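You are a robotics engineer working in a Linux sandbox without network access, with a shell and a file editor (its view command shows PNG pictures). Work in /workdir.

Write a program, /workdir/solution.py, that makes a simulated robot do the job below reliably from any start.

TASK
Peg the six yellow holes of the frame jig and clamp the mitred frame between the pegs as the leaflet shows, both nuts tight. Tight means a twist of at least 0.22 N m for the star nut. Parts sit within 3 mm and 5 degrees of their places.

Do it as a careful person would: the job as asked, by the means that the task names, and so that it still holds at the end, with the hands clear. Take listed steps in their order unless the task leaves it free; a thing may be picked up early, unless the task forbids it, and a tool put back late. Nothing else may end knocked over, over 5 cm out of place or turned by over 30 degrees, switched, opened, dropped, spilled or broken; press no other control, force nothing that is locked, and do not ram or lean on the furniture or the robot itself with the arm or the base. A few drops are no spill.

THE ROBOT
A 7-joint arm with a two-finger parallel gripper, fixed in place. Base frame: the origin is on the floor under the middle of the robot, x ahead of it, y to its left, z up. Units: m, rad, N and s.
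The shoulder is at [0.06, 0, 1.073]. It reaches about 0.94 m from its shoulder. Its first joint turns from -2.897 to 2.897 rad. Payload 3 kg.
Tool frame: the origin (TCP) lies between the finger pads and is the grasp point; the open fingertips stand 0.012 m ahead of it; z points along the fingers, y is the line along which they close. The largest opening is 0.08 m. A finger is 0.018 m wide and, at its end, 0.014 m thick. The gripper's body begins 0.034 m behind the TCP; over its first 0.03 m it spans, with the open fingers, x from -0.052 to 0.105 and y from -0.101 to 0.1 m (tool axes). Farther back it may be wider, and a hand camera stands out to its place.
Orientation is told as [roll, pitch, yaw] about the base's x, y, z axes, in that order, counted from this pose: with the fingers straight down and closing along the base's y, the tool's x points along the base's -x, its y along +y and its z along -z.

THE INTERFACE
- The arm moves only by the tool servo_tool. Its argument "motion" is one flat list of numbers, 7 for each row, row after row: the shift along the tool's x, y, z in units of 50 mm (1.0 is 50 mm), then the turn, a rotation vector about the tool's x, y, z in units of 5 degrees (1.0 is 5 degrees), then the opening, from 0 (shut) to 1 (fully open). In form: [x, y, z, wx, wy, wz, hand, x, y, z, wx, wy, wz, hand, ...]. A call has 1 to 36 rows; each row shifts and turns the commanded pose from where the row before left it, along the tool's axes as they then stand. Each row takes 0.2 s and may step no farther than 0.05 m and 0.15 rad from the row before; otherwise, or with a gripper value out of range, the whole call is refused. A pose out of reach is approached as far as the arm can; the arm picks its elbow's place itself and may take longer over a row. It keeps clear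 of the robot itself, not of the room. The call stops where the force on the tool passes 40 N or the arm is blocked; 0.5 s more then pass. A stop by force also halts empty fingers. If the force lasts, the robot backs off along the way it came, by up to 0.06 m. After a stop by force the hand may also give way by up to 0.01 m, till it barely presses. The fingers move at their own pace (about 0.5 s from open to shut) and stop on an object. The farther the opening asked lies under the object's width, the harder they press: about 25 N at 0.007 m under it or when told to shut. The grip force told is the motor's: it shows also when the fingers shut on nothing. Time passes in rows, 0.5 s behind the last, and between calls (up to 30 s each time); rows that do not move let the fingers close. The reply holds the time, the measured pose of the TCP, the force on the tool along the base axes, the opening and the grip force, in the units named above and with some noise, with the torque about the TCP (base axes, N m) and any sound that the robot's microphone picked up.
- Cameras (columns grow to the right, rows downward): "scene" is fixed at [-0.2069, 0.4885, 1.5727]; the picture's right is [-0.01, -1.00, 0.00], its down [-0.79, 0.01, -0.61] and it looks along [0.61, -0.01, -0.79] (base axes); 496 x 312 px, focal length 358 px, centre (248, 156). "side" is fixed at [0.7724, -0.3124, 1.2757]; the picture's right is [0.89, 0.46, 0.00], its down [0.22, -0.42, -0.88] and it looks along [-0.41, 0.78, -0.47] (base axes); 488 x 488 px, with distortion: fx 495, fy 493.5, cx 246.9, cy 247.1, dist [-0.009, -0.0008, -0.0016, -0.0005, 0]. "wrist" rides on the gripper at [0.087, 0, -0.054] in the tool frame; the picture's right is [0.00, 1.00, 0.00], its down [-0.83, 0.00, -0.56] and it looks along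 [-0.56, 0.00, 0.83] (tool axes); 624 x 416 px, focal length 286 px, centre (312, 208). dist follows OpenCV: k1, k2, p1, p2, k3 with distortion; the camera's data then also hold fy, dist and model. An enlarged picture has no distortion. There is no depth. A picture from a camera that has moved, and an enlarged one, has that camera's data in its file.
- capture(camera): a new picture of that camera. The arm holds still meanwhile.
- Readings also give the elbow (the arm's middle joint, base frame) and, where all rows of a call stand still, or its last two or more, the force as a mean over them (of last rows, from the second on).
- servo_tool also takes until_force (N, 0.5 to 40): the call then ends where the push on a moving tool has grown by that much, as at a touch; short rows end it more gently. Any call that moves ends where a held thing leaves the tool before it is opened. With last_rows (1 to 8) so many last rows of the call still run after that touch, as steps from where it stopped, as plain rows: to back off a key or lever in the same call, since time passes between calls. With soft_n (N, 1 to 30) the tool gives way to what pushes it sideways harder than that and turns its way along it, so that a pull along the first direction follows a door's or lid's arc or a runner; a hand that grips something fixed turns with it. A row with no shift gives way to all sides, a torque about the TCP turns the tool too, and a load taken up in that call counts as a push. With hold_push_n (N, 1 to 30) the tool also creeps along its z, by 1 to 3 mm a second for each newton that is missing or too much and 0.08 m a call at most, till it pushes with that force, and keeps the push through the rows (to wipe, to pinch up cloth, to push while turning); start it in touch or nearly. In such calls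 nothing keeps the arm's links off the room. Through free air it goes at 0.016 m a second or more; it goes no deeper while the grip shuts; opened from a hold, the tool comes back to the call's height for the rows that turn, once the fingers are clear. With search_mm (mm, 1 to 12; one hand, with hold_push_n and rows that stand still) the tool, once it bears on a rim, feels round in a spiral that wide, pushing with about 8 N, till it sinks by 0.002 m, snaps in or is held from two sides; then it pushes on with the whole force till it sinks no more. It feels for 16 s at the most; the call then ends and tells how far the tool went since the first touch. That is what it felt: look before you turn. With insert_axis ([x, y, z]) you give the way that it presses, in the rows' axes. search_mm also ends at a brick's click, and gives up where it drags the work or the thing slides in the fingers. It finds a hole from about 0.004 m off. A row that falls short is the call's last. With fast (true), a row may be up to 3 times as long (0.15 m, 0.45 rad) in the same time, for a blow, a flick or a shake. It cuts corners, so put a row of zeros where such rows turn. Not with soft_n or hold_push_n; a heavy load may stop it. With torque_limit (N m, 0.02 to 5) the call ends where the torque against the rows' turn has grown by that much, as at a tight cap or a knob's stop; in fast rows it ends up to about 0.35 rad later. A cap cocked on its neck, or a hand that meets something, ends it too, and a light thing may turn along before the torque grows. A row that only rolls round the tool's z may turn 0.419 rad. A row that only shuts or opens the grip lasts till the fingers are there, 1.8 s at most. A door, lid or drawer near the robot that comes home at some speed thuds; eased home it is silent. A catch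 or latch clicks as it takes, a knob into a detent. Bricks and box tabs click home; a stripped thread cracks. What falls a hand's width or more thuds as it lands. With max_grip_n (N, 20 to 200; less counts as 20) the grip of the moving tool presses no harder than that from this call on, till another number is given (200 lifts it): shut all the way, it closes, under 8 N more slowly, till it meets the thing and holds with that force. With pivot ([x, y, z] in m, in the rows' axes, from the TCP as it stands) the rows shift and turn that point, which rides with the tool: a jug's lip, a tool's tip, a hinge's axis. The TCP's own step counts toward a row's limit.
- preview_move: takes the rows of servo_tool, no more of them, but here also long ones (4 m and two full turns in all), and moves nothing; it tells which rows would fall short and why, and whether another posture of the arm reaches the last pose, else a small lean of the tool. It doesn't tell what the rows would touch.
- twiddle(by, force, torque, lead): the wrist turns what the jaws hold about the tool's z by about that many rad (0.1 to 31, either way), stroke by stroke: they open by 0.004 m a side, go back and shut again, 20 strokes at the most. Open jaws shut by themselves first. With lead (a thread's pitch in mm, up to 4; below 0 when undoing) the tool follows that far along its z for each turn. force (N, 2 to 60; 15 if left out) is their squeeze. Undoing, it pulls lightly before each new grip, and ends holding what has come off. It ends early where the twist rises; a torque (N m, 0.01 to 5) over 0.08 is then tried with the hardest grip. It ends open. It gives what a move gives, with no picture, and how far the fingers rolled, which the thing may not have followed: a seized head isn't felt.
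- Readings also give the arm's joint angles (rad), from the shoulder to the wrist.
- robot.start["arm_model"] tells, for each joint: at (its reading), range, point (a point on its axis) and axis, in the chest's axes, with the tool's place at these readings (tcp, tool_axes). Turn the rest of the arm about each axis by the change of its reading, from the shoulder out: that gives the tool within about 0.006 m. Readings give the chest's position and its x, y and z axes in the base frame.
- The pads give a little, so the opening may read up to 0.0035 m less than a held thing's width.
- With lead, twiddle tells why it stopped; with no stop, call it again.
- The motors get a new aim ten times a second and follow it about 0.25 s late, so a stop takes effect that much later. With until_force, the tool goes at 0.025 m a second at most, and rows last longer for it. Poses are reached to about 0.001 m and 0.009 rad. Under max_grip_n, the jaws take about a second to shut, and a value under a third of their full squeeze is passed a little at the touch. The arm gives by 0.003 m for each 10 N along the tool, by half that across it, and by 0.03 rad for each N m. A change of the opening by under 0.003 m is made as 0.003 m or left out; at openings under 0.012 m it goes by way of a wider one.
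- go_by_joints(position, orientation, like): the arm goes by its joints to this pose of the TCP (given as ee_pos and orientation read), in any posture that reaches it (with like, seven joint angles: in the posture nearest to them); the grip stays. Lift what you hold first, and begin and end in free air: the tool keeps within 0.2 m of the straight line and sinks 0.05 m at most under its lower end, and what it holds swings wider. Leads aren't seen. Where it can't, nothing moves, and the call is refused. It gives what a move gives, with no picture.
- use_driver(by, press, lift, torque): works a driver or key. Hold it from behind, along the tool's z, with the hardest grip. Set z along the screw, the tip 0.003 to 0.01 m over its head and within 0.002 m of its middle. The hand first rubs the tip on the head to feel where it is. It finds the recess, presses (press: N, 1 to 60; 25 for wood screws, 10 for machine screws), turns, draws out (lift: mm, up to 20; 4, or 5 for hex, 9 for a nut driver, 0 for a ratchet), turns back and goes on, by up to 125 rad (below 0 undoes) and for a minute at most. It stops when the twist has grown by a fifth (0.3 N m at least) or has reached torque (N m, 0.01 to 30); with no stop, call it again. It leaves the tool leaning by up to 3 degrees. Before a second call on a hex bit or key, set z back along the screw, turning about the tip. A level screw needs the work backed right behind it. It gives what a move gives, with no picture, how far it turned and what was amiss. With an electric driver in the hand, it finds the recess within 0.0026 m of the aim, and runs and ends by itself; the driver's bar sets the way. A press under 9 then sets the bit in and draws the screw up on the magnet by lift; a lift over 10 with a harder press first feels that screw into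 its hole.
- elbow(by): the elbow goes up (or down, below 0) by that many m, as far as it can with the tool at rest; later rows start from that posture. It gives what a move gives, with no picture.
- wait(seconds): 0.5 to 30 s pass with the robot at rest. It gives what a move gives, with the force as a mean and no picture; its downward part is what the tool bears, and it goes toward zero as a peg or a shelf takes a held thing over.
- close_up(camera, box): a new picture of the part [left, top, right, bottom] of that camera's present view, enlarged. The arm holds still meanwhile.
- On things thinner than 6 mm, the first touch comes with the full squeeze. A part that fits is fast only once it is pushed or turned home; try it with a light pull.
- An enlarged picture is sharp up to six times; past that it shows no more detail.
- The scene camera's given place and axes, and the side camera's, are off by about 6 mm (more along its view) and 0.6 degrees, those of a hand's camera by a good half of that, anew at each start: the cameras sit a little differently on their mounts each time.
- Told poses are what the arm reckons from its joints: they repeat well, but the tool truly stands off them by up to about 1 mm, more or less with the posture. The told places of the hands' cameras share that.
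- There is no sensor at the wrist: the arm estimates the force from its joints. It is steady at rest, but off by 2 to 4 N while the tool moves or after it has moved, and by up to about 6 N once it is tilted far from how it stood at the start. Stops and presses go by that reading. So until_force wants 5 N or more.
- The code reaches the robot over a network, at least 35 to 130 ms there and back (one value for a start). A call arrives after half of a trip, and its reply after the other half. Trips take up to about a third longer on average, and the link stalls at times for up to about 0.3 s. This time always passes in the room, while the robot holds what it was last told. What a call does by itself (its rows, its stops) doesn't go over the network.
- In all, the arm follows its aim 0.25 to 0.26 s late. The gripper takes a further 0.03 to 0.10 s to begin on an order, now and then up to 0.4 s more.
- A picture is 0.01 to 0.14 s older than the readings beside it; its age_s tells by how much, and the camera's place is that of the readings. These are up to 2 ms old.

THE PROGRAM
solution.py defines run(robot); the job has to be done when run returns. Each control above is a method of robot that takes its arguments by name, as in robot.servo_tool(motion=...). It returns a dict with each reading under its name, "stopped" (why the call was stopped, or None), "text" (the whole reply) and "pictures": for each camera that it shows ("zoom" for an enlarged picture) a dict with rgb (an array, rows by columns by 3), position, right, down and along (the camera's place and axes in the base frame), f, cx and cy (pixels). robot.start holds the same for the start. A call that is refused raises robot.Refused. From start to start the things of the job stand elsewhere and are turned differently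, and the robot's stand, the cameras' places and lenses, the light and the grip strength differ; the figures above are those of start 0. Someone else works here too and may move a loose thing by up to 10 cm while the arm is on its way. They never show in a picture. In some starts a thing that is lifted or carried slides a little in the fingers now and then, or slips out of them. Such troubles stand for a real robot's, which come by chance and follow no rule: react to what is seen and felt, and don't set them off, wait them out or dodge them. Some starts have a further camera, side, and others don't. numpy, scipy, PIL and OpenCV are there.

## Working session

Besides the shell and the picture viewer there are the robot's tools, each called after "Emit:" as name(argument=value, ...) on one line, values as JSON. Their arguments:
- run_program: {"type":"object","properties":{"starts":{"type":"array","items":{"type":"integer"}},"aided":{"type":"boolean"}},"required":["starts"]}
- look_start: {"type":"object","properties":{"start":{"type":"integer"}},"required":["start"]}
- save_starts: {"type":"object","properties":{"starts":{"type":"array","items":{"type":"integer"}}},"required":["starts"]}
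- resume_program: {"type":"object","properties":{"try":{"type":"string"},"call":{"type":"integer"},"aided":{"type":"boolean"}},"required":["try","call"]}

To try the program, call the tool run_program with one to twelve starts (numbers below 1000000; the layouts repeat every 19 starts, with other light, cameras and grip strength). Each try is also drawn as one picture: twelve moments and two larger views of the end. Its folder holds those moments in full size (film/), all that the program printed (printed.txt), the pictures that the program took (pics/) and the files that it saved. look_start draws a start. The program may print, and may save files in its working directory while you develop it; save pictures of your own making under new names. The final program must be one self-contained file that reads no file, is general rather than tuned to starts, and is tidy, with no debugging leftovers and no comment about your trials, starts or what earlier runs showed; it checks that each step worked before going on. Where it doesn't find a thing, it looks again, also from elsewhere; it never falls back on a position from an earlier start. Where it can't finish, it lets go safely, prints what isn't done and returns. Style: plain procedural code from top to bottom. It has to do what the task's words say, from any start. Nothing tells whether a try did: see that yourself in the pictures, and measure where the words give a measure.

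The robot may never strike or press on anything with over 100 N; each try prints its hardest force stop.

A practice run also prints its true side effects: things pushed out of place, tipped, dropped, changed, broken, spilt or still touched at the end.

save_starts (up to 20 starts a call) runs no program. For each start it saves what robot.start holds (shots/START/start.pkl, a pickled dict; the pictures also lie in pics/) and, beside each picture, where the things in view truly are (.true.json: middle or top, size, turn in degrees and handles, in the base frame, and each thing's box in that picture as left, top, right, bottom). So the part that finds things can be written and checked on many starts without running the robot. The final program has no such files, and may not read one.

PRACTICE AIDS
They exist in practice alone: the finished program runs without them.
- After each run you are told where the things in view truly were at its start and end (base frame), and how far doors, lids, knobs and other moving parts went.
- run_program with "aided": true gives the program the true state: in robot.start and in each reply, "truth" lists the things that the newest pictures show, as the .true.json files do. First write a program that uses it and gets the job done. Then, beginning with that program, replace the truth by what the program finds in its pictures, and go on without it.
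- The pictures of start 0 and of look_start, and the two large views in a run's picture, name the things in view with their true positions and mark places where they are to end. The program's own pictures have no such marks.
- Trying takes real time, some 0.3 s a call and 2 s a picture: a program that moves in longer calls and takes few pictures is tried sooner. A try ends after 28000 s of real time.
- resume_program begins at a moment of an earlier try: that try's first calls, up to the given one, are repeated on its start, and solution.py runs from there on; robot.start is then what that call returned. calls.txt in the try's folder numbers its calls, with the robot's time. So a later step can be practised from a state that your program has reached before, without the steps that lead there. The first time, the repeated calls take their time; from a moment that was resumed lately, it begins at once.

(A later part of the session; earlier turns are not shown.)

```bash
cd /workdir && cat src/f_shape.py src/g_find.py
```

```text
# ---------------------------------------------------------------- the parts' shapes
# A shape is a few convex solids, and marks: edges inside its outline, each with the way its face looks.

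def tube_shape(length):
    section = [(y * a, z * b) for y in (-1, 1) for z in (-1, 1) for a, b in ((0.01, 0.009), (0.009, 0.01))]
    corners = np.array([[end * (length / 2 - 0.01 - y), y, z] for end in (-1, 1) for y, z in section])
    marks = [([0, 0, z], line_edges([end * (length / 2 - 0.001), -0.009, 0.01 * z],
                                    [end * (length / 2 - 0.019), 0.009, 0.01 * z], spacing=0.001))
             for end in (-1, 1) for z in (-1, 1)]
    points = box_surface((-length / 2, length / 2), (-0.01, 0.01), (-0.01, 0.01))
    points[:, 0] *= 1 - (0.02 + 2 * points[:, 1]) / length
    return dict(solids=[corners], marks=marks, points=points, width=0.020, height=0.020, length=length,
                colour="grey", count=2)


def bridge_shape():
    marks = [([0, 0, z], circle_edges(0.0048, 0.008 * z, -1, 24)) for z in (-1, 1)]
    marks += [([0, 0, z], line_edges([0.058 * end, -0.011, 0.008 * z], [0.058 * end, 0.011, 0.008 * z], spacing=0.001))
              for end in (-1, 1) for z in (-1, 1)]
    extent = (-0.058, 0.058), (-0.011, 0.011), (-0.008, 0.008)
    return dict(solids=[box_corners(*extent)], marks=marks, points=box_surface(*extent),
                width=0.022, height=0.016, length=0.116, colour="orange", count=2)


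def peg_shape():
    body = np.r_[circle(0.0125, -0.008, 24), circle(0.0125, 0.018, 24), circle(0.0095, 0.026, 24)]
    shank = np.r_[circle(0.0079, -0.008, 24), circle(0.0079, -0.024, 24), circle(0.0065, -0.026, 24)]
    return dict(solids=[body, shank], marks=[([0, 0, 1], circle_edges(0.0095, 0.026, 0))], points=np.r_[body, shank],
                width=0.025, height=0.052, length=0.025, colour="grey", count=6)


def nut_shape():
    def lobes(z, inset):
        radius = 0.016 - inset + 0.001 * np.cos(np.arange(36) * math.pi / 3)
        return circle(1, z, 36) * np.c_[radius, radius, np.ones(36)]

    head = np.r_[lobes(-0.003, 0), lobes(0.0095, 0), lobes(0.011, 0.0015)]
    hub = np.r_[circle(0.01, -0.003, 24), circle(0.01, -0.011, 24)]
    return dict(solids=[head, hub], marks=[([0, 0, 1], circle_edges(0.0044, 0.011, -1, 18))], points=np.r_[head, hub],
                width=0.031, height=0.022, length=0.034, colour="grey", count=2)


SHAPES = {"peg": peg_shape(), "long tube": tube_shape(0.174), "short tube": tube_shape(0.124),
          "bridge": bridge_shape(), "nut": nut_shape()}


def solids_of(kind, matrix):
    return [apply(matrix, solid) for solid in SHAPES[kind]["solids"]]


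def edges_of(kind):
    """The function that gives the edge samples of this kind of part in a view."""
    def visible(view, matrix):
        shape = SHAPES[kind]
        pixels = [project(view, solid).astype(np.float32) for solid in solids_of(kind, matrix)]
        rings = [cv2.convexHull(corners, returnPoints=False).ravel() for corners in pixels]
        eye = apply(inverse(matrix), view["camera"][:3, 3])
        spacing = 2.5 * np.linalg.norm(eye) / view["f"]
        edges = [mark for normal, mark in shape["marks"] if unit(eye - mark[0, :3]) @ normal > 0.25]
        for index, (solid, ring) in enumerate(zip(shape["solids"], rings)):
            outline = np.concatenate([line_edges(solid[a], solid[b], 0, spacing) for a, b in zip(ring, np.roll(ring, 1))])
            for other in set(range(len(rings))) - {index}:
                inside = [cv2.pointPolygonTest(pixels[other][rings[other]], (float(u), float(v)), True) > -1.5
                          for u, v in project(view, apply(matrix, outline[:, :3]))]
                outline = outline[~np.array(inside, bool)]
            edges.append(outline)
        return np.concatenate(edges)
    return visible


def fit_part(views, kind, matrix, about, spread, reaches, solids=()):
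    """Fit a part that may move from its frame by this spread along and round the axes of the frame about."""
    own = inverse(about) @ matrix

    def edges(view, now):
        samples = edges_of(kind)(view, now @ own)
        return np.c_[apply(own, samples[:, :3]), samples[:, 3:6] @ own[:3, :3].T, samples[:, 6]]

    fitted, support, samples = fit_shape(views, about, edges, spread, reaches, solids)
    return fitted @ own, support, samples


def jig_solids(jig):
    plate = box_corners(PLATE_HALF[0] * np.array([-1, 1]), PLATE_HALF[1] * np.array([-1, 1]), (-PLATE_HEIGHT, 0))
    feet = box_corners((-0.149, 0.149), (-0.012, 0.012), (-PLATE_HEIGHT, 0.007 - PLATE_HEIGHT))
    return [apply(jig, plate), apply(jig, feet), *stud_solids(jig)]


# ---------------------------------------------------------------- finding the parts
# A part is a dict: its kind, its frame, and the seat that it has been put in, if any.

def cells():
    """The middles of the map's cells in the jig's frame, at the height of the plate's top."""
    x, y = np.meshgrid(*[np.arange(low, high, CELL) for low, high in zip(MAP_LOW, MAP_HIGH)])
    return np.dstack([x, y, 0 * x])


def to_map(points):
    return (apply(inverse(world["jig"]), points)[..., :2] - MAP_LOW) / CELL


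def fill(image, pixels, value=1):
    cv2.fillConvexPoly(image, cv2.convexHull(np.clip(pixels * 8, -30000, 30000).round().astype(np.int32)), value, shift=3)
    return image


def grown(mask, radius):
    return cv2.dilate(mask, cv2.getStructuringElement(cv2.MORPH_ELLIPSE, (2 * round(radius) + 1,) * 2))


def tints(view):
    """Red against blue, green against both, and brightness, all as logarithms."""
    if "tints" not in view:
        red, green, blue = np.log(cv2.GaussianBlur(view["rgb"].astype(np.float32), (0, 0), 0.9) + 4).transpose(2, 0, 1)
        view["tints"] = np.dstack([red - blue, 2 * green - red - blue, (red + green + blue) / 3])
    return view["tints"]


def learn_wood(views):
    """The bench's colour, from the band round the jig."""
    grid = cells()
    gap = (np.abs(grid[..., :2]) - PLATE_HALF).max(2)
    band = apply(world["jig"], grid[(gap > 0.02) & (gap < 0.1)] - [0, 0, PLATE_HEIGHT])
    seen = [sample(tints(view), project(view, band))[sample(covered(view, []), project(view, band), 1) == 0] for view in views]
    world["wood"] = np.median(np.concatenate(seen), 0).astype(np.float32)


def colour_map(view, colour):
    """How surely each pixel is grey, or orange, and not the wood of the bench."""
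    if colour not in view:
        warmth, green, _ = (tints(view) - world["wood"]).transpose(2, 0, 1)
        view["grey"] = np.clip((-warmth / world["wood"][0] - 0.25) / 0.4, 0, 1)
        view["orange"] = np.clip(((warmth - green) / 2 - 0.17) / 0.14, 0, 1)
    return view[colour]


def rack_solids():
    return [world["rack"]] if "rack" in world else []


def known_solids(without=None):
    parts = [solid for part in world["parts"] if part is not without and part["frame"] is not None
             for solid in solids_of(part["kind"], part["frame"])]
    return jig_solids(world["jig"]) + parts


def top_of(kind, matrix):
    corners = np.concatenate(solids_of(kind, matrix))
    return corners[corners[:, 2] > corners[:, 2].max() - 0.004]


def likeness(views, kind, matrix, solids):
    """How well the top has the part's colour and the surroundings have not, and how many views saw it."""
    scores, weights = [], []
    for view in views:
        blank = np.zeros(view["rgb"].shape[:2], np.uint8)
        scale = view["f"] / np.linalg.norm(matrix[:3, 3] - view["camera"][:3, 3])
        top, whole = fill(blank.copy(), project(view, top_of(kind, matrix))), blank.copy()
        for solid in solids_of(kind, matrix):
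            fill(whole, project(view, solid))
        top = cv2.erode(top, np.ones((3, 3), np.uint8)) > 0
        inside = top & (covered(view, [s for s in solids if s[:, 2].max() > matrix[2, 3] + 0.004], 2) == 0)
        around = (grown(whole, 1 + 0.005 * scale) > grown(whole, 1 + 0.001 * scale)) & (covered(view, solids, 2) == 0)
        if inside.sum() > 15 and around.sum() > 15:
            colour = colour_map(view, SHAPES[kind]["colour"])
            other = np.maximum(colour, colour_map(view, "grey"))
            scores.append(colour[inside].mean() - 2 * other[around].mean())
            weights.append(min(1, inside.sum() / (scale ** 2 * SHAPES[kind]["length"] * 0.014)))
    if not scores:
        return 0.0, 0.0
    return float(np.average(scores, weights=weights * np.exp(2 * np.array(scores)))), sum(weights)


def resting_frames(kind, toppled):
    """The ways in which a part can rest on the bench, as frames over the origin of the jig's plate."""
    turns = [[0, 0, 0]]
    if toppled:
        turns = {"peg": [[0, 0, 0], [0, math.pi / 2, 0], [math.pi, 0, 0]], "nut": [[math.pi / 2, 0, 0], [math.pi, 0, 0]],
                 "bridge": [[math.pi / 2, 0, 0]]}.get(kind, [[math.pi / 2, 0, 0], [-math.pi / 2, 0, 0]])
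    frames = [frame([0, 0, 0], turned(turn)) for turn in turns]
    floor = (RACK_FLOOR if kind == "peg" and not toppled else 0) - PLATE_HEIGHT
    return [frame([0, 0, floor - np.concatenate(solids_of(kind, matrix))[:, 2].min()], matrix[:3, :3]) for matrix in frames]


def candidates(views, kind, rest, solids, count):
    """Frames at which a level map of the part's colour matches the outline of its top."""
    top = top_of(kind, rest)
    points = apply(world["jig"], cells() + [0, 0, top[:, 2].max()])
    fused = np.full(points.shape[:2], 2, np.float32)
    for view in views:
        colour = np.where(covered(view, solids, 1), 2, colour_map(view, SHAPES[kind]["colour"])).astype(np.float32)
        fused = np.minimum(fused, sample(colour, project(view, points), 2))
    fused[fused > 1.01] = 0
    size = round(SHAPES[kind]["length"] / 2 / CELL) + 14
    round_top = kind in ("peg", "nut") and abs(rest[2, 2]) > 0.9
    best, best_yaw = np.full(fused.shape, -1, np.float32), np.zeros(fused.shape)
    for yaw in [0] if round_top else np.radians(np.arange(0, 360, 4)):
        turn, blank = level_frame(0, 0, 0, yaw), np.zeros((2 * size + 1,) * 2, np.uint8)
        inside = fill(blank.copy(), apply(turn, top)[:, :2] / CELL + size)
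        whole = fill(blank, np.concatenate(solids_of(kind, turn @ rest))[:, :2] / CELL + size)
        around = grown(whole, 5) - grown(whole, 1)
        match = cv2.filter2D(fused, -1, inside / inside.sum() - 1.5 * around / around.sum(), borderType=cv2.BORDER_CONSTANT)
        best_yaw[match > best] = yaw
        best = np.maximum(best, match)
    peaks = np.argwhere((best == ndimage.maximum_filter(best, 11)) & (best > 0.4))
    peaks = sorted(map(tuple, peaks), key=lambda cell: -best[cell])[:count]
    return [world["jig"] @ level_frame(*(MAP_LOW + CELL * np.array(cell[::-1])), 0, best_yaw[cell]) @ rest for cell in peaks]


def fit_resting(views, kind, matrix, solids, reaches=(4, 2)):
    """Fit a part that rests on something level: it can only slide and turn."""
    spin = 1e-6 if kind == "peg" and abs(matrix[2, 2]) > 0.9 else 0.3
    return fit_part(views, kind, matrix, frame(matrix[:3, 3]), [0.005, 0.005, 0.0002, 1e-6, 1e-6, spin], reaches,
                    [solid for solid in solids if solid[:, 2].max() > matrix[2, 3]])


def views_of(views, matrix):
    """The views that show this place."""
    return [view for view in views if sample(covered(view, []), project(view, matrix[None, :3, 3]), 1)[0] == 0]


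def overlap(one, other):
    outlines = [cv2.convexHull(np.concatenate(solids_of(part["kind"], part["frame"]))[:, :2].astype(np.float32) * 1000)
                for part in (one, other)]
    return cv2.intersectConvexConvex(*outlines)[0] > 0.2 * min(map(cv2.contourArea, outlines))


def missing(kind):
    return SHAPES[kind]["count"] - sum(part["kind"] == kind for part in world["parts"])


def find_parts(views, toppled=False):
    """Add the missing parts that these views show to the known ones."""
    for kinds in (["peg"], ["bridge"], ["long tube", "short tube"], ["nut"]):
        solids, found = known_solids(), []
        for kind in filter(missing, kinds):
            for rest in resting_frames(kind, toppled):
                for guess in candidates(views, kind, rest, solids, missing(kind) + 4):
                    near = views_of(views, guess)
                    turns = {"nut": (0, 0.35, 0.7), "peg": (0,), "bridge": (0,)}.get(kind, (0, math.pi))
                    fits = [fit_resting(near, kind, frame(guess[:3, 3], turned([0, 0, turn]) @ guess[:3, :3]), solids)
                            for turn in turns] if near else []
                    for matrix, support, _ in fits:
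                        score, seen = likeness(near, kind, matrix, solids)
                        if score > 0.55 and support > 0.3 and seen > 0.6:
                            found.append((score + support, dict(kind=kind, frame=matrix, seat=None)))
        for _, part in sorted(found, key=lambda entry: -entry[0]):
            if missing(part["kind"]) and not any(overlap(part, other) for other in world["parts"]):
                world["parts"].append(part)
```

```bash
cd /workdir && cat src/h_plan.py; cat dev/lib.py; cat dev/e6.py
```

```text
# ---------------------------------------------------------------- room for the hand
# Heights on the map count from the top of the jig's plate.

def learn_rack():
    """The pegs' rack, as a bar under the row of pegs."""
    row = np.array([part["frame"][:3, 3] for part in world["parts"] if part["kind"] == "peg"])
    if len(row) >= 2:
        along = np.linalg.svd(row[:, :2] - row[:, :2].mean(0))[2][0]
        bar = level_frame(*row[:, :2].mean(0), world["jig"][2, 3] - PLATE_HEIGHT, math.atan2(along[1], along[0]))
        ends = apply(inverse(bar), row)[:, 0]
        world["rack"] = apply(bar, box_corners((ends.min() - 0.024, ends.max() + 0.024), (-0.02, 0.02), (0, RACK_HEIGHT)))


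def learn_clutter(views):
    """How high other things can stand at most: up to where some view sees the bare bench behind them."""
    grid, solids, states = cells(), known_solids() + rack_solids(), []
    for view in views:
        warmth, _, brightness = (tints(view) - world["wood"]).transpose(2, 0, 1)
        dark_wood = cv2.morphologyEx(((warmth > 0.1) & (brightness < -0.5)).astype(np.uint8), cv2.MORPH_OPEN, np.ones((11, 11)))
        odd = (colour_map(view, "grey") > 0.5) | (dark_wood > 0)
        states.append(np.where(covered(view, solids, 4), 2, odd * (1 - 0.1 * (brightness > 0.3))).astype(np.float32))

    def state_at(height):
        points = apply(world["jig"], grid + [0, 0, height - PLATE_HEIGHT])
        return np.min([sample(state, project(view, points), 2) for view, state in zip(views, states)], 0)

    ground, kernel = state_at(0), np.ones((3, 3), np.uint8)
    wood = cv2.morphologyEx((ground < 0.3).astype(np.uint8), cv2.MORPH_OPEN, kernel, iterations=5)
    world["bench"] = fill(np.zeros_like(wood), np.argwhere(wood)[:, ::-1].astype(float))
    standing = (ground > 0.5) & (ground < 1.01) & ((world["bench"] > 0) | (grid[..., 1] > 0))
    standing = cv2.morphologyEx(standing.astype(np.uint8), cv2.MORPH_OPEN, kernel) > 0
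    blobs, count = ndimage.label(standing)
    clutter = np.zeros(ground.shape, np.float32)
    for height in np.arange(0.01, 0.27, 0.01):
        clutter[standing] = height
        standing &= state_at(height) > 0.5
    world["leaflets"] = np.zeros_like(clutter)
    for blob in (blobs == label for label in range(1, count + 1)):
        if blob.sum() * CELL ** 2 > 0.006 and (ground[blob] < 0.95).mean() > 0.4:
            behind = np.maximum.accumulate(blob, axis=0)
            world["leaflets"] = np.maximum(world["leaflets"], np.minimum(behind.cumsum(0) * CELL * LEAFLET_SLOPE, 0.27))
            clutter[behind] = 0
    world["clutter"] = clutter


def height_maps(without=None):
    """Fine maps of what stands about: known things with a narrow and a wide margin, the clutter's foot and its top."""
    size = tuple(np.round((MAP_HIGH - MAP_LOW) / FINE_CELL).astype(int))
    known, clutter = [cv2.warpAffine(world[name].astype(np.float32), np.eye(2, 3) * CELL / FINE_CELL, size) - PLATE_HEIGHT
                      for name in ("leaflets", "clutter")]
    solids = np.full_like(known, -PLATE_HEIGHT)
    for solid in sorted([*known_solids(without), *rack_solids()], key=lambda solid: solid[:, 2].max()):
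        fill(solids, to_map(solid) * CELL / FINE_CELL, solid[:, 2].max() - world["jig"][2, 3])
    known, clutter = np.maximum(known, solids), grown(clutter, 2)
    return dict(narrow=grown(known, 1), wide=grown(known, 6), foot=np.minimum(clutter, 0.02 - PLATE_HEIGHT), top=clutter)


def map_values(image, points):
    limit = np.array(image.shape[::-1]) - 1
    column, row = np.clip(to_map(points) * CELL / FINE_CELL, 0, limit).round().astype(int).T
    return image[row, column]


def gaps(points, maps):
    """How high the lowest of these points is over each of the maps."""
    return {name: (points[:, 2] - world["jig"][2, 3] - map_values(heights, points)).min() for name, heights in maps.items()}


def free_ground(maps):
    """For each fine cell, how far the bare bench reaches round it."""
    bench = cv2.resize(world["bench"], maps["narrow"].shape[::-1], interpolation=cv2.INTER_NEAREST)
    bare = (bench > 0) & (np.maximum(maps["narrow"], maps["foot"]) < 0.002 - PLATE_HEIGHT)
    return cv2.distanceTransform(bare.astype(np.uint8), cv2.DIST_L2, 5) * FINE_CELL


def hand_body():
    shell = box_surface((-0.021, 0.021), (-0.102, 0.102), (-0.105, -0.034), 0.006)
    shell[:, 0] *= np.interp(shell[:, 2], [-0.075, -0.034], [1.55, 1])
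    wrist = [circle(0.055, z, 24) for z in np.arange(-0.26, -0.1, 0.015)]
    return np.concatenate([shell, *wrist, box_surface((0.07, 0.105), (-0.02, 0.02), (-0.07, -0.036), 0.007),
                           box_surface((-0.052, 0.07), (-0.02, 0.02), (-0.09, -0.06), 0.008)])


HAND_BODY = hand_body()
FINGER = box_surface((-0.009, 0.009), (0, 0.014), (-0.034, 0.012), 0.0045)
FINGER[:, :2] *= np.c_[np.interp(FINGER[:, 2], [-0.022, -0.005], [1.17, 1]), np.interp(FINGER[:, 2], [-0.022, -0.005], [1.85, 1])]


def hand_points(opening):
    finger = FINGER + [0, opening / 2, 0]
    return np.concatenate([HAND_BODY, finger, finger * [1, -1, 1]])


def crowding(points, maps):
    """A cost for points of the hand or of its load being here; infinite where they would hit a known thing."""
    gap = gaps(points, maps)
    if gap["narrow"] < 0.0015:
        return math.inf
    return 0.7 * (gap["wide"] < 0) + 3 * (gap["foot"] < 0) + 0.3 * (gap["top"] < 0) + 8 * max(0, -gap["top"])


def pose_cost(tool, opening, maps):
    pose = tool_pose(tool)
    if not (reachable(pose) and reachable(raised(pose, HOVER))):
        return math.inf
    return crowding(apply(tool, hand_points(opening)), maps) + 0.3 * (spare_reach(pose) < 0.02) + 0.2 * (spare_roll(pose) < 0.4)


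# ---------------------------------------------------------------- choosing grips
# A grip is the tool's frame in the frame of the part.

def seat_frames(kind):
    """The places of this kind of part in the jig's frame."""
    if kind == "peg":
        return [level_frame(x, y, 0.008, 0) for x, y in YELLOW_HOLES]
    if kind == "long tube":
        return [level_frame(0, -0.052, 0.01, 0), level_frame(0, 0.052, 0.01, math.pi)]
    if kind == "short tube":
        return [level_frame(0.077, 0, 0.01, math.pi / 2), level_frame(-0.077, 0, 0.01, -math.pi / 2)]
    return [level_frame(x, y, 0.028 if kind == "bridge" else 0.047, math.pi / 2) for x, y in STUDS]


def spins(kind):
    """The turns about its upright axis that leave a part looking the same."""
    count = {"peg": 24, "nut": 6, "bridge": 2}.get(kind, 1)
    return [level_frame(0, 0, 0, 2 * math.pi * k / count) for k in range(count)]


def free_seats(kind):
    taken = [part["seat"] for part in world["parts"] if part["kind"] == kind]
    return [seat for seat in range(SHAPES[kind]["count"]) if seat not in taken]


def fingertip_drop(pitch):
    return 0.012 * math.cos(pitch) + 0.009 * abs(math.sin(pitch))


def grips(kind):
    """All ways to hold an upright part, each with its cost and whether it is fit for seating the part."""
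    shape = SHAPES[kind]
    reach = max(0, shape["length"] / 2 - 0.026)
    shifts = np.arange(-(reach // 0.004), reach // 0.004 + 1) * 0.004
    turns = spins(kind) if kind in ("peg", "nut") else spins("bridge")
    for shift, turn, pitch in itertools.product(shifts, turns, (0, -0.12, 0.12, -0.25, 0.25, -0.4, 0.4, 0.55, 0.7)):
        height = max(shape["height"] / 2 - GRIP_DEPTH[kind], fingertip_drop(pitch) + 0.003 - shape["height"] / 2)
        grip = frame([shift, 0, height]) @ turn @ tool_frame([0, 0, 0, 0, pitch, 0])
        fit = abs(shift) <= SEATING_SHIFT[kind] and abs(pitch) <= SEATING_PITCH[kind]
        yield grip, (shift / 0.025) ** 2 + (pitch / 0.35) ** 2 + 0.1 * abs(pitch), fit


def widest_opening(kind, tool, maps):
    """The opening with which to come down round a part, and the cost of that."""
    return min((pose_cost(tool, SHAPES[kind]["width"] + play, maps) + cost, SHAPES[kind]["width"] + play)
               for play, cost in ((0.016, 0), (0.010, 0.3), (0.005, 0.9)))[::-1]


def best_seat(kind, grip, maps):
    """The cost, the number and the frame (in the jig's) of the best free seat for a part that is held so."""
    options = []
    for seat in free_seats(kind)[:1 if kind == "peg" else None]:
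        for spin in spins(kind)[::3 if kind == "peg" else 1]:
            place = seat_frames(kind)[seat] @ spin
            tool = world["jig"] @ place @ grip
            swing = abs(tool_pose(tool)[5] - arm["aim"][5])
            options.append((pose_cost(tool, SHAPES[kind]["width"] + RELEASE_PLAY, maps) + 0.03 * swing, seat, place))
    return min(options, key=lambda option: option[0])


def best_grip(part, maps, for_seating):
    """The cost, the grip and the opening of the best way to pick a part up, or None."""
    best = None
    for grip, cost, fit in sorted(grips(part["kind"]), key=lambda option: option[1]):
        if best and cost >= best[0]:
            break
        if fit or not for_seating:
            tool = part["frame"] @ grip
            opening, extra = widest_opening(part["kind"], tool, maps)
            cost += extra + 0.03 * abs(tool_pose(tool)[5] - arm["aim"][5])
            if for_seating and cost < (best[0] if best else math.inf):
                cost += best_seat(part["kind"], grip, maps)[0]
            if cost < (best[0] if best else math.inf):
                best = cost, grip, opening
    return best


def resting_spots(kind, rest, maps, near):
    """Frames on the bare bench for a part, the roomy ones first and of these the nearest."""
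    ground, options = free_ground(maps), []
    for x, y, yaw in itertools.product(np.arange(-0.4, 0.41, 0.025), np.arange(-0.2, 0.21, 0.025), np.arange(8) * math.pi / 4):
        matrix = world["jig"] @ level_frame(x, y, 0, yaw) @ rest
        if map_values(ground, matrix[None, :3, 3])[0] > 0.02:
            room = map_values(ground, apply(matrix, SHAPES[kind]["points"])).min()
            if room > 0.01:
                options.append((np.linalg.norm(matrix[:2, 3] - near[:2]) - 12 * min(room, 0.035), matrix))
    return [matrix for _, matrix in sorted(options, key=lambda option: option[0])]


def drag_way(part, tool, maps, arrived):
    """The shifts, step by step, by which the tool can slide a part to where it has arrived, or None."""
    ground, body = free_ground(maps), apply(part["frame"], SHAPES[part["kind"]]["points"])
    axes = turned([0, 0, heading(part["frame"])])[:, :2] * 0.01
    queue, done = [(0, [(0, 0)], map_values(ground, body).min())], {(0, 0)}
    while queue:
        cost, way, room = heapq.heappop(queue)
        if len(way) > 1 and room > 0.008 and arrived(frame(axes @ way[-1]) @ part["frame"]):
            return [axes @ cell for cell in way]
        for step in itertools.product((-1, 0, 1), repeat=2):
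            cell = way[-1][0] + step[0], way[-1][1] + step[1]
            if cell not in done and math.hypot(*cell) < 35:
                done.add(cell)
                new_room = map_values(ground, body + axes @ cell).min()
                if new_room >= min(room, 0.005):
                    extra = pose_cost(frame(axes @ cell) @ tool, DRAG_OPENING, maps) + 0.02 / (new_room + 0.002)
                    if extra < math.inf:
                        heapq.heappush(queue, (cost + math.hypot(*step) * (1 + extra), way + [cell], new_room))
    return None


def best_drag(part, maps):
    """The tool's frames for sliding a long part by its top to where it can be gripped, or None."""
    kind = part["kind"]
    top = level_frame(*part["frame"][:2, 3], top_of(kind, part["frame"])[:, 2].max(), heading(part["frame"]))
    presses = [top @ tool_frame([0, 0, fingertip_drop(pitch), 0, pitch, yaw])
               for pitch in (0, 0.3, -0.2, 0.5) for yaw in (math.pi / 2, -math.pi / 2)]
    presses = [tool for tool in presses if pose_cost(tool, DRAG_OPENING, maps) < 3]
    plain = sorted(grips(kind), key=lambda option: option[1])
    for choice, limit in (([grip for grip, _, fit in plain if fit][:12], 0.5), ([grip for grip, _, _ in plain[::7]], 1.1)):
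        for tool in presses[:3]:
            way = drag_way(part, tool, maps, lambda matrix: any(
                pose_cost(matrix @ grip, SHAPES[kind]["width"] + 0.016, maps) < limit for grip in choice))
            if way:
                return [frame(shift) @ tool for shift in way]
    return None
import sys,pickle,time,glob,json;sys.path.insert(0,'/workdir')
for f in sorted(glob.glob('/workdir/src/[a-y]_*.py')): exec(compile(open(f).read(),f,'exec'))
from tr import truth
np.set_printoptions(suppress=True,linewidth=200)
def load_survey(i):
    p=sorted(glob.glob(f'/workdir/runs/*_start{i}/survey.pkl'))[-1]
    d=pickle.load(open(p,'rb'));arm.clear();world.clear();arm.update(d['arm']);return d
def true_jig(i):
    T=truth(i%19);P=np.array([t['centre'] for t in T if 'peg' in t['name']]);yaw=[t['yaw'] for t in T if 'peg' in t['name']][0]
    K=level_frame(*P.mean(0)[:2],0,np.radians(yaw));return K@frame([0.195,0.02,0.78])
def save(name,img): cv2.imwrite(name,np.ascontiguousarray(img[...,::-1]))
def tile(ims,cols):
    h=max(i.shape[0] for i in ims);w=max(i.shape[1] for i in ims);rows=-(-len(ims)//cols)
    out=np.zeros((rows*h,cols*w,3),np.uint8)
    for k,i in enumerate(ims): out[k//cols*h:k//cols*h+i.shape[0],k%cols*w:k%cols*w+i.shape[1]]=i
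    return out
KIND={'locating peg':'peg','long mitred tube':'long tube','short mitred tube':'short tube','clamp bridge':'bridge','star nut':'nut'}
def true_parts(T):
    return [(KIND[t['name']],level_frame(*t['centre'],np.radians(t['yaw']+(90 if t['name'] in('clamp bridge','star nut') else 0)))) for t in T if t['name'] in KIND]
def overlay(view,items,zoom=3,crop=None,gamma=0.7):
    im=cv2.resize((255*(view['rgb']/255)**gamma).astype(np.uint8),None,fx=zoom,fy=zoom,interpolation=cv2.INTER_CUBIC)
    for kind,m in items:
        e=jig_edges() if kind=='jig' else edges_of(kind)(view,m)
        for u,v in (project(view,apply(m,e[:,:3]))+0.5)*zoom-0.5:
            if abs(u)<1e4 and abs(v)<1e4: cv2.circle(im,(int(round(u)),int(round(v))),1 if zoom>3 else 0,(0,255,0),-1)
    if crop:
        x,y,h=crop;x=int(np.clip(x,h,624-h));y=int(np.clip(y,h,416-h));im=im[(y-h)*zoom:(y+h)*zoom,(x-h)*zoom:(x+h)*zoom]
    return im
def setup(i):
    d=load_survey(i);J,M=calibrate(d['views'],d['jig']);arm['mount']=M
    for v in d['views']: v['camera']=v['told']@M
    world.update(jig=J,parts=[]);learn_wood(d['views']);return d['views']
PERIOD={'peg':1e-6,'nut':math.pi/3,'bridge':math.pi}
def compare(kind,m,TP):
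    t=min((x for k,x in TP if k==kind),key=lambda x:np.linalg.norm(x[:3,3]-m[:3,3]))
    return np.r_[(m[:3,3]-t[:3,3])*1000,np.degrees(wrap(heading(m)-heading(t),PERIOD.get(kind,2*math.pi)))]
def describe(g):
    if g is None: return 'NONE'
    c,G,o=g;p=Rotation.from_matrix(G[:3,:3]@FINGERS_DOWN).as_euler('xyz');return f'c{c:.1f} s{G[0,3]*1000:.0f} p{p[1]:.2f} o{o*1000:.0f}'
def map_image():
    m=height_maps();im=np.dstack([(m['narrow'][::2,::2]+0.04)*2500,(m['top'][::2,::2]+0.04)*2500,world['bench']*90.]);return np.clip(im,0,255).astype(np.uint8)[::-1]
import pickle
def run(robot):
    meet_robot(robot)
    jig=max((jig_from_rings(view_of(p,c=='wrist')) for c,p in robot.start['pictures'].items()),key=lambda x:x[1])[0]
    views=[]
    yaw=heading(jig)+math.pi/2
    P=(0.45,0.35,0.25,0.15,0.05,-0.05,-0.15,-0.25,-0.35)
    for x,y,d,dy,ps in [(0,0,0.30,0,P[1:]),(0.25,-0.06,0.36,0,P[1:]),(0.25,0.15,0.34,0,P[4:]),(0.0,0.15,0.34,0,P[4:]),(-0.28,0.15,0.34,0,P[4:]),(-0.28,-0.06,0.36,0,P[1:]),(-0.05,0,0.3,-1.3,P[3:]),(0.05,0,0.3,1.5,P[3:])]:
        pose=viewpoint(apply(jig,[x,y,-0.03]),d,yaw+dy,ps)
        ok=move(pose,hand=0.08,rest=1);print(ok,pose.round(3),(arm['pose']-pose).round(4),arm['reply']['joint angles'])
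        views.append(capture())
    pickle.dump(dict(views=views,jig=jig,truth=robot.start.get('truth'),arm={k:v for k,v in arm.items() if k not in('robot','reply')}),open('survey.pkl','wb'))
    J,M=calibrate(views,jig);print(J[:3,3],heading(J),M[:3,3],Rotation.from_matrix(M[:3,:3]).as_rotvec())
```

View /workdir/start0/pics/000_scene.png

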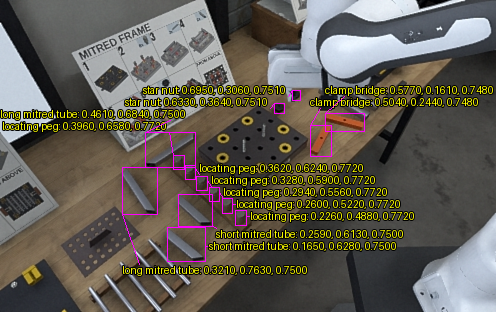

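View /workdir/start0/pics/000_side.png

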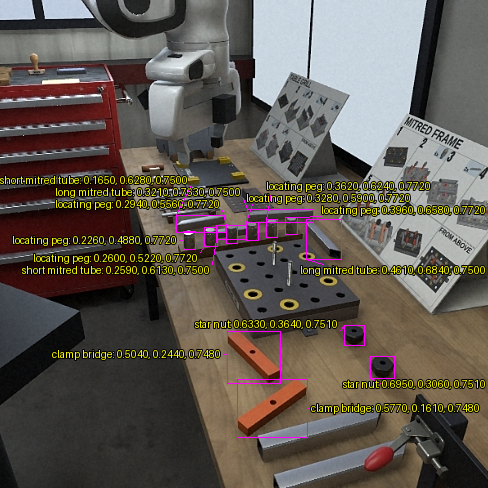

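```bash
cd /workdir && cat dev/base.py | head -80; echo ------; cat dev/e3.py; echo -----; cat dev/e4.py; echo ----; cat dev/e5.py; echo; cat dev/t9.py; cat tr.py; ls runs/007_start0 runs/006_start0 runs/005_start0
```

```text
import math
import pickle
import numpy as np
import cv2
from scipy.spatial.transform import Rotation

DOWN = np.diag([-1.0, 1.0, -1.0])
S = {}

def rot(v): return Rotation.from_rotvec(v).as_matrix()
def tool(yaw, pitch=0.0, roll=0.0):
    return rot([0,0,yaw]) @ rot([0,pitch,0]) @ rot([roll,0,0]) @ DOWN
def note(r):
    S['r']=r
    S['p']=np.array(r['ee_pos'],float)
    S['R']=Rotation.from_euler('xyz',r['orientation']).as_matrix()@DOWN
    return r
def go(p,yaw=None,pitch=0.0,hand=None,step=0.045,still=0,**kw):
    if hand is not None: S['hand']=hand
    if yaw is None: yaw=S['a'][0]
    p=np.array(p,float);p0=S['c'];a0=S['a'];a=np.array([yaw,pitch,0.0])
    n=max(1,int(math.ceil(max(np.linalg.norm(p-p0)/step,np.linalg.norm(a-a0)/0.14))))
    rows=[]
    for k in range(n):
        Ra=tool(*(a0+(a-a0)*k/n));Rb=tool(*(a0+(a-a0)*(k+1)/n))
        rows.append(list(Ra.T@(p-p0)/n/0.05)+list(np.degrees(Rotation.from_matrix(Ra.T@Rb).as_rotvec())/5)+[S['hand']])
    rows+=[[0]*6+[S['hand']]]*still
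    for k in range(0,len(rows),36):
        r=note(S['robot'].servo_tool(motion=[float(x) for row in rows[k:k+36] for x in row],**kw))
        if r['stopped']: break
    S['c']=p;S['a']=a
    if r['stopped'] and np.linalg.norm(p-p0)>1e-6:
        d=(p-p0)/np.linalg.norm(p-p0);S['c']=p0+d*((S['p']-p0)@d)
    return r
def show(tag):
    r=S['r']
    e=f" err {np.round((S['p']-S['c'])*1000,1)} {np.round(np.degrees(Rotation.from_matrix(S['R']@tool(*S['a']).T).as_rotvec()),2)}"
    print(tag,'t',r['t'],r['ee_pos'],e,'F',r['contact_force'],'T',r['ft_torque'],'o',r['opening'],r['grip_force'],'q',np.round(r['joint angles'],1).tolist(),(r['stopped'] or '')[:60],[l for l in r['text'].split('\n') if not l.startswith(('t:','ee_pos','orient','contact','ft_','opening','grip_f','joint','elbow','chest','stopped in row'))])
def snap(name,cam='wrist',box=None):
    r=S['robot'].capture(camera=cam) if box is None else S['robot'].close_up(camera=cam,box=box)
    pic=r['pictures'][cam if box is None else 'zoom']
    pickle.dump(dict(pic=pic,p=S['p'],R=S['R'],opening=S['r']['opening'],truth=r.get('truth')),open(name+'.pkl','wb'))
    cv2.imwrite(name+'.png',pic['rgb'][...,::-1])
    return pic
def begin(robot):
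    S['robot']=robot; note(robot.start); S['hand']=1.0; S['c']=S['p'].copy(); S['a']=np.array([robot.start['orientation'][2],0,0])
def fit_yaw(yaw,p,period=2*np.pi):
    az=math.atan2(p[1],p[0]-0.06)+np.radians(45)
    return az+(yaw-az+period/2)%period-period/2
------
def run(robot):
    begin(robot)
    a=np.radians(-45); Rr=rot([0,0,a]); c=np.array([0.311,0.573,0]); W=lambda x,y,z:c+Rr@np.array([x,y,z])
    J0=np.array([0.46333,0.44892,0]);ja=-0.786;Rj=rot([0,0,ja]);J=lambda x,y,z:J0+Rj@np.array([x,y,z])
    Z=lambda p,z:np.array([p[0],p[1],z])
    print(robot.preview_move(motion=[0,0,0,0,0,0,1])['text'])
    print(robot.preview_move(motion=[-20,0,0,0,0,0,1])['text'])
    holes=[(-.05,-.075),(.05,-.075),(.1,-.025),(-.1,.025),(-.05,.075),(.05,.075)]
    for i,h in enumerate(holes):
        pg=W(0,-0.12+0.048*i,0);yaw=a+np.pi/2
        go(Z(pg,0.87),yaw,hand=0.55)
        go(Z(pg,0.789),step=0.025);show('at')
        go(S['c'],hand=0.0)
        go(Z(pg,0.88),step=0.03);show('up')
        go(J(*h,0.88));go(J(*h,0.828));show('hover');snap(f'peg{i}')
        go(J(*h,0.80),until_force=8,step=0.005);show('in')
        go(S['c'],hand=0.5);go(Z(S['c'],0.87))
    T=robot.start['truth']
    tubes=[t for t in T if 'tube' in t['name']]
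    slots=[(0,-.052,0),(0,.052,np.pi),(-.077,0,-np.pi/2),(.077,0,np.pi/2)]
    for i,(t,s) in enumerate(zip(tubes,slots)):
        p=np.array(t['centre']);ty=np.radians(t['yaw']);yaw=fit_yaw(ty,p,np.pi)
        go(Z(p,0.87),yaw,hand=0.55);snap(f'tube{i}a')
        go(Z(p,0.80));snap(f'tube{i}b')
        go(Z(p,0.759),step=0.02,until_force=10);show('at')
        go(S['c'],hand=0.0);show('shut');snap(f'tube{i}c')
        go(Z(p,0.87),step=0.03);show('up');snap(f'tube{i}d')
        q=J(s[0],s[1],0.87);y2=fit_yaw(yaw-ty+ja+s[2],q)
        go(q,y2);go(Z(q,0.838));show('hover');snap(f'tube{i}e')
        go(Z(q,0.822),until_force=8,step=0.005);show('mid');snap(f'tube{i}f')
        go(Z(q,0.796),until_force=8,step=0.005);show('in');snap(f'tube{i}g')
        go(S['c'],hand=0.33);go(Z(S['c'],0.87));snap(f'tube{i}h')
        snap(f'tube{i}s','side',[200,220,350,340])
-----
def run(robot):
    begin(robot)
    J0=np.array([0.46333,0.44892,0]);ja=-0.786;Rj=rot([0,0,ja]);J=lambda x,y,z:J0+Rj@np.array([x,y,z])
    Z=lambda p,z:np.array([p[0],p[1],z])
    S['c']=J(0,-.052,0.87);S['c'][2]=S['p'][2];S['a'][0]=ja;S['hand']=0.33
    tubes=[((0.321,0.763),36,0.3),((0.259,0.613),46,0),((0.165,0.628),51,0)]
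    slots=[(0,.052,np.pi),(-.077,0,-np.pi/2),(.077,0,np.pi/2)]
    for i,((p,ty,pt),s) in enumerate(zip(tubes,slots),1):
        ty=np.radians(ty);yaw=fit_yaw(ty,p,np.pi);pt=-pt
        go(Z(p,0.87),yaw,pt,hand=0.55);snap(f'tube{i}a');show('over')
        go(Z(p,0.80),pitch=pt);snap(f'tube{i}b')
        go(Z(p,0.759),pitch=pt,step=0.02,until_force=10);show('at')
        go(S['c'],pitch=pt,hand=0.0);show('shut');snap(f'tube{i}c')
        go(Z(p,0.87),pitch=pt,step=0.03);show('up');snap(f'tube{i}d')
        q=J(s[0],s[1],0.87);y2=fit_yaw(yaw-ty+ja+s[2],q)
        go(q,y2,pt);go(Z(q,0.838),pitch=pt);show('hover');snap(f'tube{i}e')
        go(Z(q,0.822),pitch=pt,until_force=8,step=0.005);show('mid');snap(f'tube{i}f')
        go(Z(q,0.796),pitch=pt,until_force=8,step=0.005);show('in');snap(f'tube{i}g')
        if S['p'][2]>0.803:
            r=note(robot.servo_tool(motion=[0,0,0,0,0,0,0]*3,hold_push_n=10,search_mm=3));show('search');S['c']=S['p'].copy()
        go(S['c'],pitch=pt,hand=0.33);go(Z(S['c'],0.87),pitch=pt);snap(f'tube{i}h')
        snap(f'tube{i}s','side',[200,220,350,340])
    for i,((p,ty),sx) in enumerate(zip([((0.504,0.244),-119),((0.577,0.161),-21)],(-.04,.04))):
        ty=np.radians(ty+90);yaw=fit_yaw(ty,p,np.pi)
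        if i==0: yaw=fit_yaw(ty+np.pi,p)
        go(Z(p,0.88),yaw,hand=0.55);snap(f'br{i}a');show('over')
        go(Z(p,0.80));snap(f'br{i}b')
        go(Z(p,0.755),step=0.02,until_force=10);show('at')
        go(S['c'],hand=0.0,max_grip_n=60);show('shut');snap(f'br{i}c')
        go(Z(p,0.88),step=0.03);show('up');snap(f'br{i}d')
        q=J(sx,0,0.88);y2=ja+np.pi/2
        go(q,y2);go(Z(q,0.852));show('hover');snap(f'br{i}e')
        go(Z(q,0.812),until_force=8,step=0.005);show('in');snap(f'br{i}g')
        if S['p'][2]>0.82:
            r=note(robot.servo_tool(motion=[0,0,0,0,0,0,0]*3,hold_push_n=10,search_mm=3));show('search');S['c']=S['p'].copy()
        go(S['c'],hand=0.4,max_grip_n=200);go(Z(S['c'],0.88));snap(f'br{i}h')
        snap(f'br{i}s','side',[200,220,350,340])
    for i,((p,ty),sx) in enumerate(zip([((0.633,0.364),-34)],(-.04,.04))):
        yaw=fit_yaw(np.radians(ty),p,np.pi/3)-np.pi/3
        go(Z(p,0.88),yaw,hand=0.7);snap(f'nut{i}a');show('over')
        go(Z(p,0.80));snap(f'nut{i}b')
        go(Z(p,0.758),step=0.02,until_force=10);show('at')
        go(S['c'],hand=0.0);show('shut');snap(f'nut{i}c')
        go(Z(p,0.88),step=0.03);show('up');snap(f'nut{i}d')
        q=J(sx,0,0.88);y2=ja+np.pi/2
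        go(q,y2);go(Z(q,0.855));show('hover');snap(f'nut{i}e')
        snap(f'nut{i}s','side',[235,210,315,290])
        go(Z(q,0.83),until_force=6,step=0.003);show('in');snap(f'nut{i}g')
        snap(f'nut{i}t','side',[235,210,315,290])
        for k in range(4):
            r=note(robot.twiddle(by=31,lead=1.25,torque=0.3));show('tw')
            snap(f'nut{i}u{k}','side',[235,210,315,290])
----
def run(robot):
    print({k:v for k,v in robot.start.items() if k not in('pictures','truth','text')}.keys())
    S['robot']=robot
    note(robot.wait(seconds=0.5));S['c']=S['p'].copy();S['a']=np.array([S['r']['orientation'][2],0,0]);S['hand']=0
    show('0')
    note(robot.servo_tool(motion=[0,0,0,0,0,0,0]));show('shut')
    for k in range(3):
        note(robot.servo_tool(motion=[0,0,0,0,0,-0.1,0]*1));show('back')
    for k in range(22):
        r=note(robot.servo_tool(motion=[0,0,0,0,0,0.2,0]*1+[0]*14));print(k,r['orientation'],r['ft_torque'],r['opening'],r['stopped'],[x for x in r if 'sound' in x or 'heard' in x])
    note(robot.servo_tool(motion=[0,0,0,0,0,0,0.6]));show('open')
    for t in (0.45,0.7,1.2):
        r=note(robot.twiddle(by=3,lead=1.25,torque=t));show('tw')

exec(open('dev/lib.py').read())
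ims=[]
def dd(p):
    t=time.time();r=best_drag(p,height_maps(p))
    return r and ((world['jig'][:3,:3].T@(r[-1]-r[0])[:3,3])[:2].round(2).tolist(),len(r),round(tool_pose(r[0])[4],1).item(),round(time.time()-t,1))
for i in map(int,sys.argv[1:]):
    views=setup(i);find_parts(views);t=time.time();learn_rack();learn_clutter(views);ims.append(map_image());print(i,end=': ')
    for kind in SHAPES:
        todo=[p for p in world['parts'] if p['kind']==kind]
        while todo:
            opts=[(best_grip(p,height_maps(p),True),p) for p in todo]
            g,p=min(opts,key=lambda o:o[0][0] if o[0] else 99)
            if g is None: print(kind[:2],'STAGE',(inverse(world['jig'])@p['frame'])[:2,3].round(2),describe(best_grip(p,height_maps(p),False)),'drag',dd(p),end=' | ');seat=free_seats(kind)[0];pl=seat_frames(kind)[seat]
            else:
                _,seat,pl=best_seat(kind,g[1],height_maps(p))
                if g[0]>1.3: print(kind[:2],describe(g),end=' | ')
            p['seat']=seat;p['frame']=world['jig']@pl;todo=[q for q in todo if q is not p]
    print(round(time.time()-t,1))
save('v.png',tile(ims,3))
import json,numpy as np
NAMES=('locating peg','long mitred tube','short mitred tube','clamp bridge','star nut')
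def truth(i,all=False):
    out={}
    for c in ['scene','wrist','side']:
        try: T=json.load(open(f'shots/{i}/pics/000_{c}.true.json'))['things']
        except Exception: continue
        for t in T:
            if all or t['name'] in NAMES: out[(t['name'],tuple(t['centre']))]=t
    return list(out.values())
if __name__=='__main__':
  oth={}
  for i in range(19):
    T=truth(i)
    P=np.array([t['centre'] for t in T if 'peg' in t['name']]);yaw=[t['yaw'] for t in T if 'peg' in t['name']][0]
    c=P.mean(0); a=np.radians(yaw); R=np.array([[np.cos(a),np.sin(a)],[-np.sin(a),np.cos(a)]])
    print(i,len(T),'rack',c.round(3),yaw,'robot',(R@(np.array([0.06,0])-c[:2])).round(3),end=' ')
    print(' '.join(f"{t['name'][:2]}{tuple((R@(np.array(t['centre'])-c)[:2]*1000).round().astype(int).tolist())}@{(t['yaw']-yaw+180)%360-180:.0f}".replace(', ',',') for t in T if 'peg' not in t['name']), len({(t['name'],tuple(t['size']),t['tilt']) for t in T}))
    for t in truth(i,True):
        if t['name'] not in NAMES: oth.setdefault(t['name'],set()).add((tuple((R@(np.array(t['centre'])-c)[:2]*100).round().astype(int).tolist()),t['centre'][2],str(t.get('size'))))
  for k,v in oth.items(): print(k,list(v)[:4])
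runs/005_start0:
calls.txt
f.pkl
f.png
film
film.png
g.pkl
g.png
h.pkl
h.png
h2.pkl
h2.png
h2z.pkl
h2z.png
hz.pkl
hz.png
i.pkl
i.png
iz.pkl
iz.png
p0.pkl
p0.png
p1.pkl
p1.png
p2.pkl
p2.png
p3.pkl
p3.png
p3z.pkl
p3z.png
p4.pkl
p4.png
p5.pkl
p5.png
pics
printed.txt
s1.pkl
s1.png
s2.pkl
s2.png
s3.pkl
s3.png
s4.pkl
s4.png
s5.pkl
s5.png
solution.py

runs/006_start0:
calls.txt
film
film.png
peg0.pkl
peg0.png
peg1.pkl
peg1.png
peg2.pkl
peg2.png
peg3.pkl
peg3.png
peg4.pkl
peg4.png
peg5.pkl
peg5.png
pics
printed.txt
solution.py
tube0a.pkl
tube0a.png
tube0b.pkl
tube0b.png
tube0c.pkl
tube0c.png
tube0d.pkl
tube0d.png
tube0e.pkl
tube0e.png
tube0f.pkl
tube0f.png
tube0g.pkl
tube0g.png
tube0h.pkl
tube0h.png
tube0s.pkl
tube0s.png
tube1a.pkl
tube1a.png
tube1b.pkl
tube1b.png
tube1c.pkl
tube1c.png
tube1d.pkl
tube1d.png
tube1e.pkl
tube1e.png
tube1f.pkl
tube1f.png
tube1g.pkl
tube1g.png
tube1h.pkl
tube1h.png
tube1s.pkl
tube1s.png
tube2a.pkl
tube2a.png
tube2b.pkl
tube2b.png
tube2c.pkl
tube2c.png
tube2d.pkl
tube2d.png
tube2e.pkl
tube2e.png
tube2f.pkl
tube2f.png
tube2g.pkl
tube2g.png
tube2h.pkl
tube2h.png
tube2s.pkl
tube2s.png
tube3a.pkl
tube3a.png
tube3b.pkl
tube3b.png
tube3c.pkl
tube3c.png
tube3d.pkl
tube3d.png
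tube3e.pkl
tube3e.png
tube3f.pkl
tube3f.png
tube3g.pkl
tube3g.png
tube3h.pkl
tube3h.png
tube3s.pkl
tube3s.png

runs/007_start0:
br0a.pkl
br0a.png
br0b.pkl
br0b.png
br0c.pkl
br0c.png
br0d.pkl
br0d.png
br0e.pkl
br0e.png
br0g.pkl
br0g.png
br0h.pkl
br0h.png
br0s.pkl
br0s.png
br1a.pkl
br1a.png
br1b.pkl
br1b.png
br1c.pkl
br1c.png
br1d.pkl
br1d.png
br1e.pkl
br1e.png
br1g.pkl
br1g.png
br1h.pkl
br1h.png
br1s.pkl
br1s.png
calls.txt
film
film.png
nut0a.pkl
nut0a.png
nut0b.pkl
nut0b.png
nut0c.pkl
nut0c.png
nut0d.pkl
nut0d.png
nut0e.pkl
nut0e.png
nut0g.pkl
nut0g.png
nut0s.pkl
nut0s.png
nut0t.pkl
nut0t.png
nut0u0.pkl
nut0u0.png
nut0u1.pkl
nut0u1.png
nut0u2.pkl
nut0u2.png
nut0u3.pkl
nut0u3.png
pics
printed.txt
solution.py
tube1a.pkl
tube1a.png
tube1b.pkl
tube1b.png
tube1c.pkl
tube1c.png
tube1d.pkl
tube1d.png
tube1e.pkl
tube1e.png
tube1f.pkl
tube1f.png
tube1g.pkl
tube1g.png
tube1h.pkl
tube1h.png
tube1s.pkl
tube1s.png
tube2a.pkl
tube2a.png
tube2b.pkl
tube2b.png
tube2c.pkl
tube2c.png
tube2d.pkl
tube2d.png
tube2e.pkl
tube2e.png
tube2f.pkl
tube2f.png
tube2g.pkl
tube2g.png
tube2h.pkl
tube2h.png
tube2s.pkl
tube2s.png
tube3a.pkl
tube3a.png
tube3b.pkl
tube3b.png
tube3c.pkl
tube3c.png
tube3d.pkl
tube3d.png
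tube3e.pkl
tube3e.png
tube3f.pkl
tube3f.png
tube3g.pkl
tube3g.png
tube3h.pkl
tube3h.png
tube3s.pkl
tube3s.png
```

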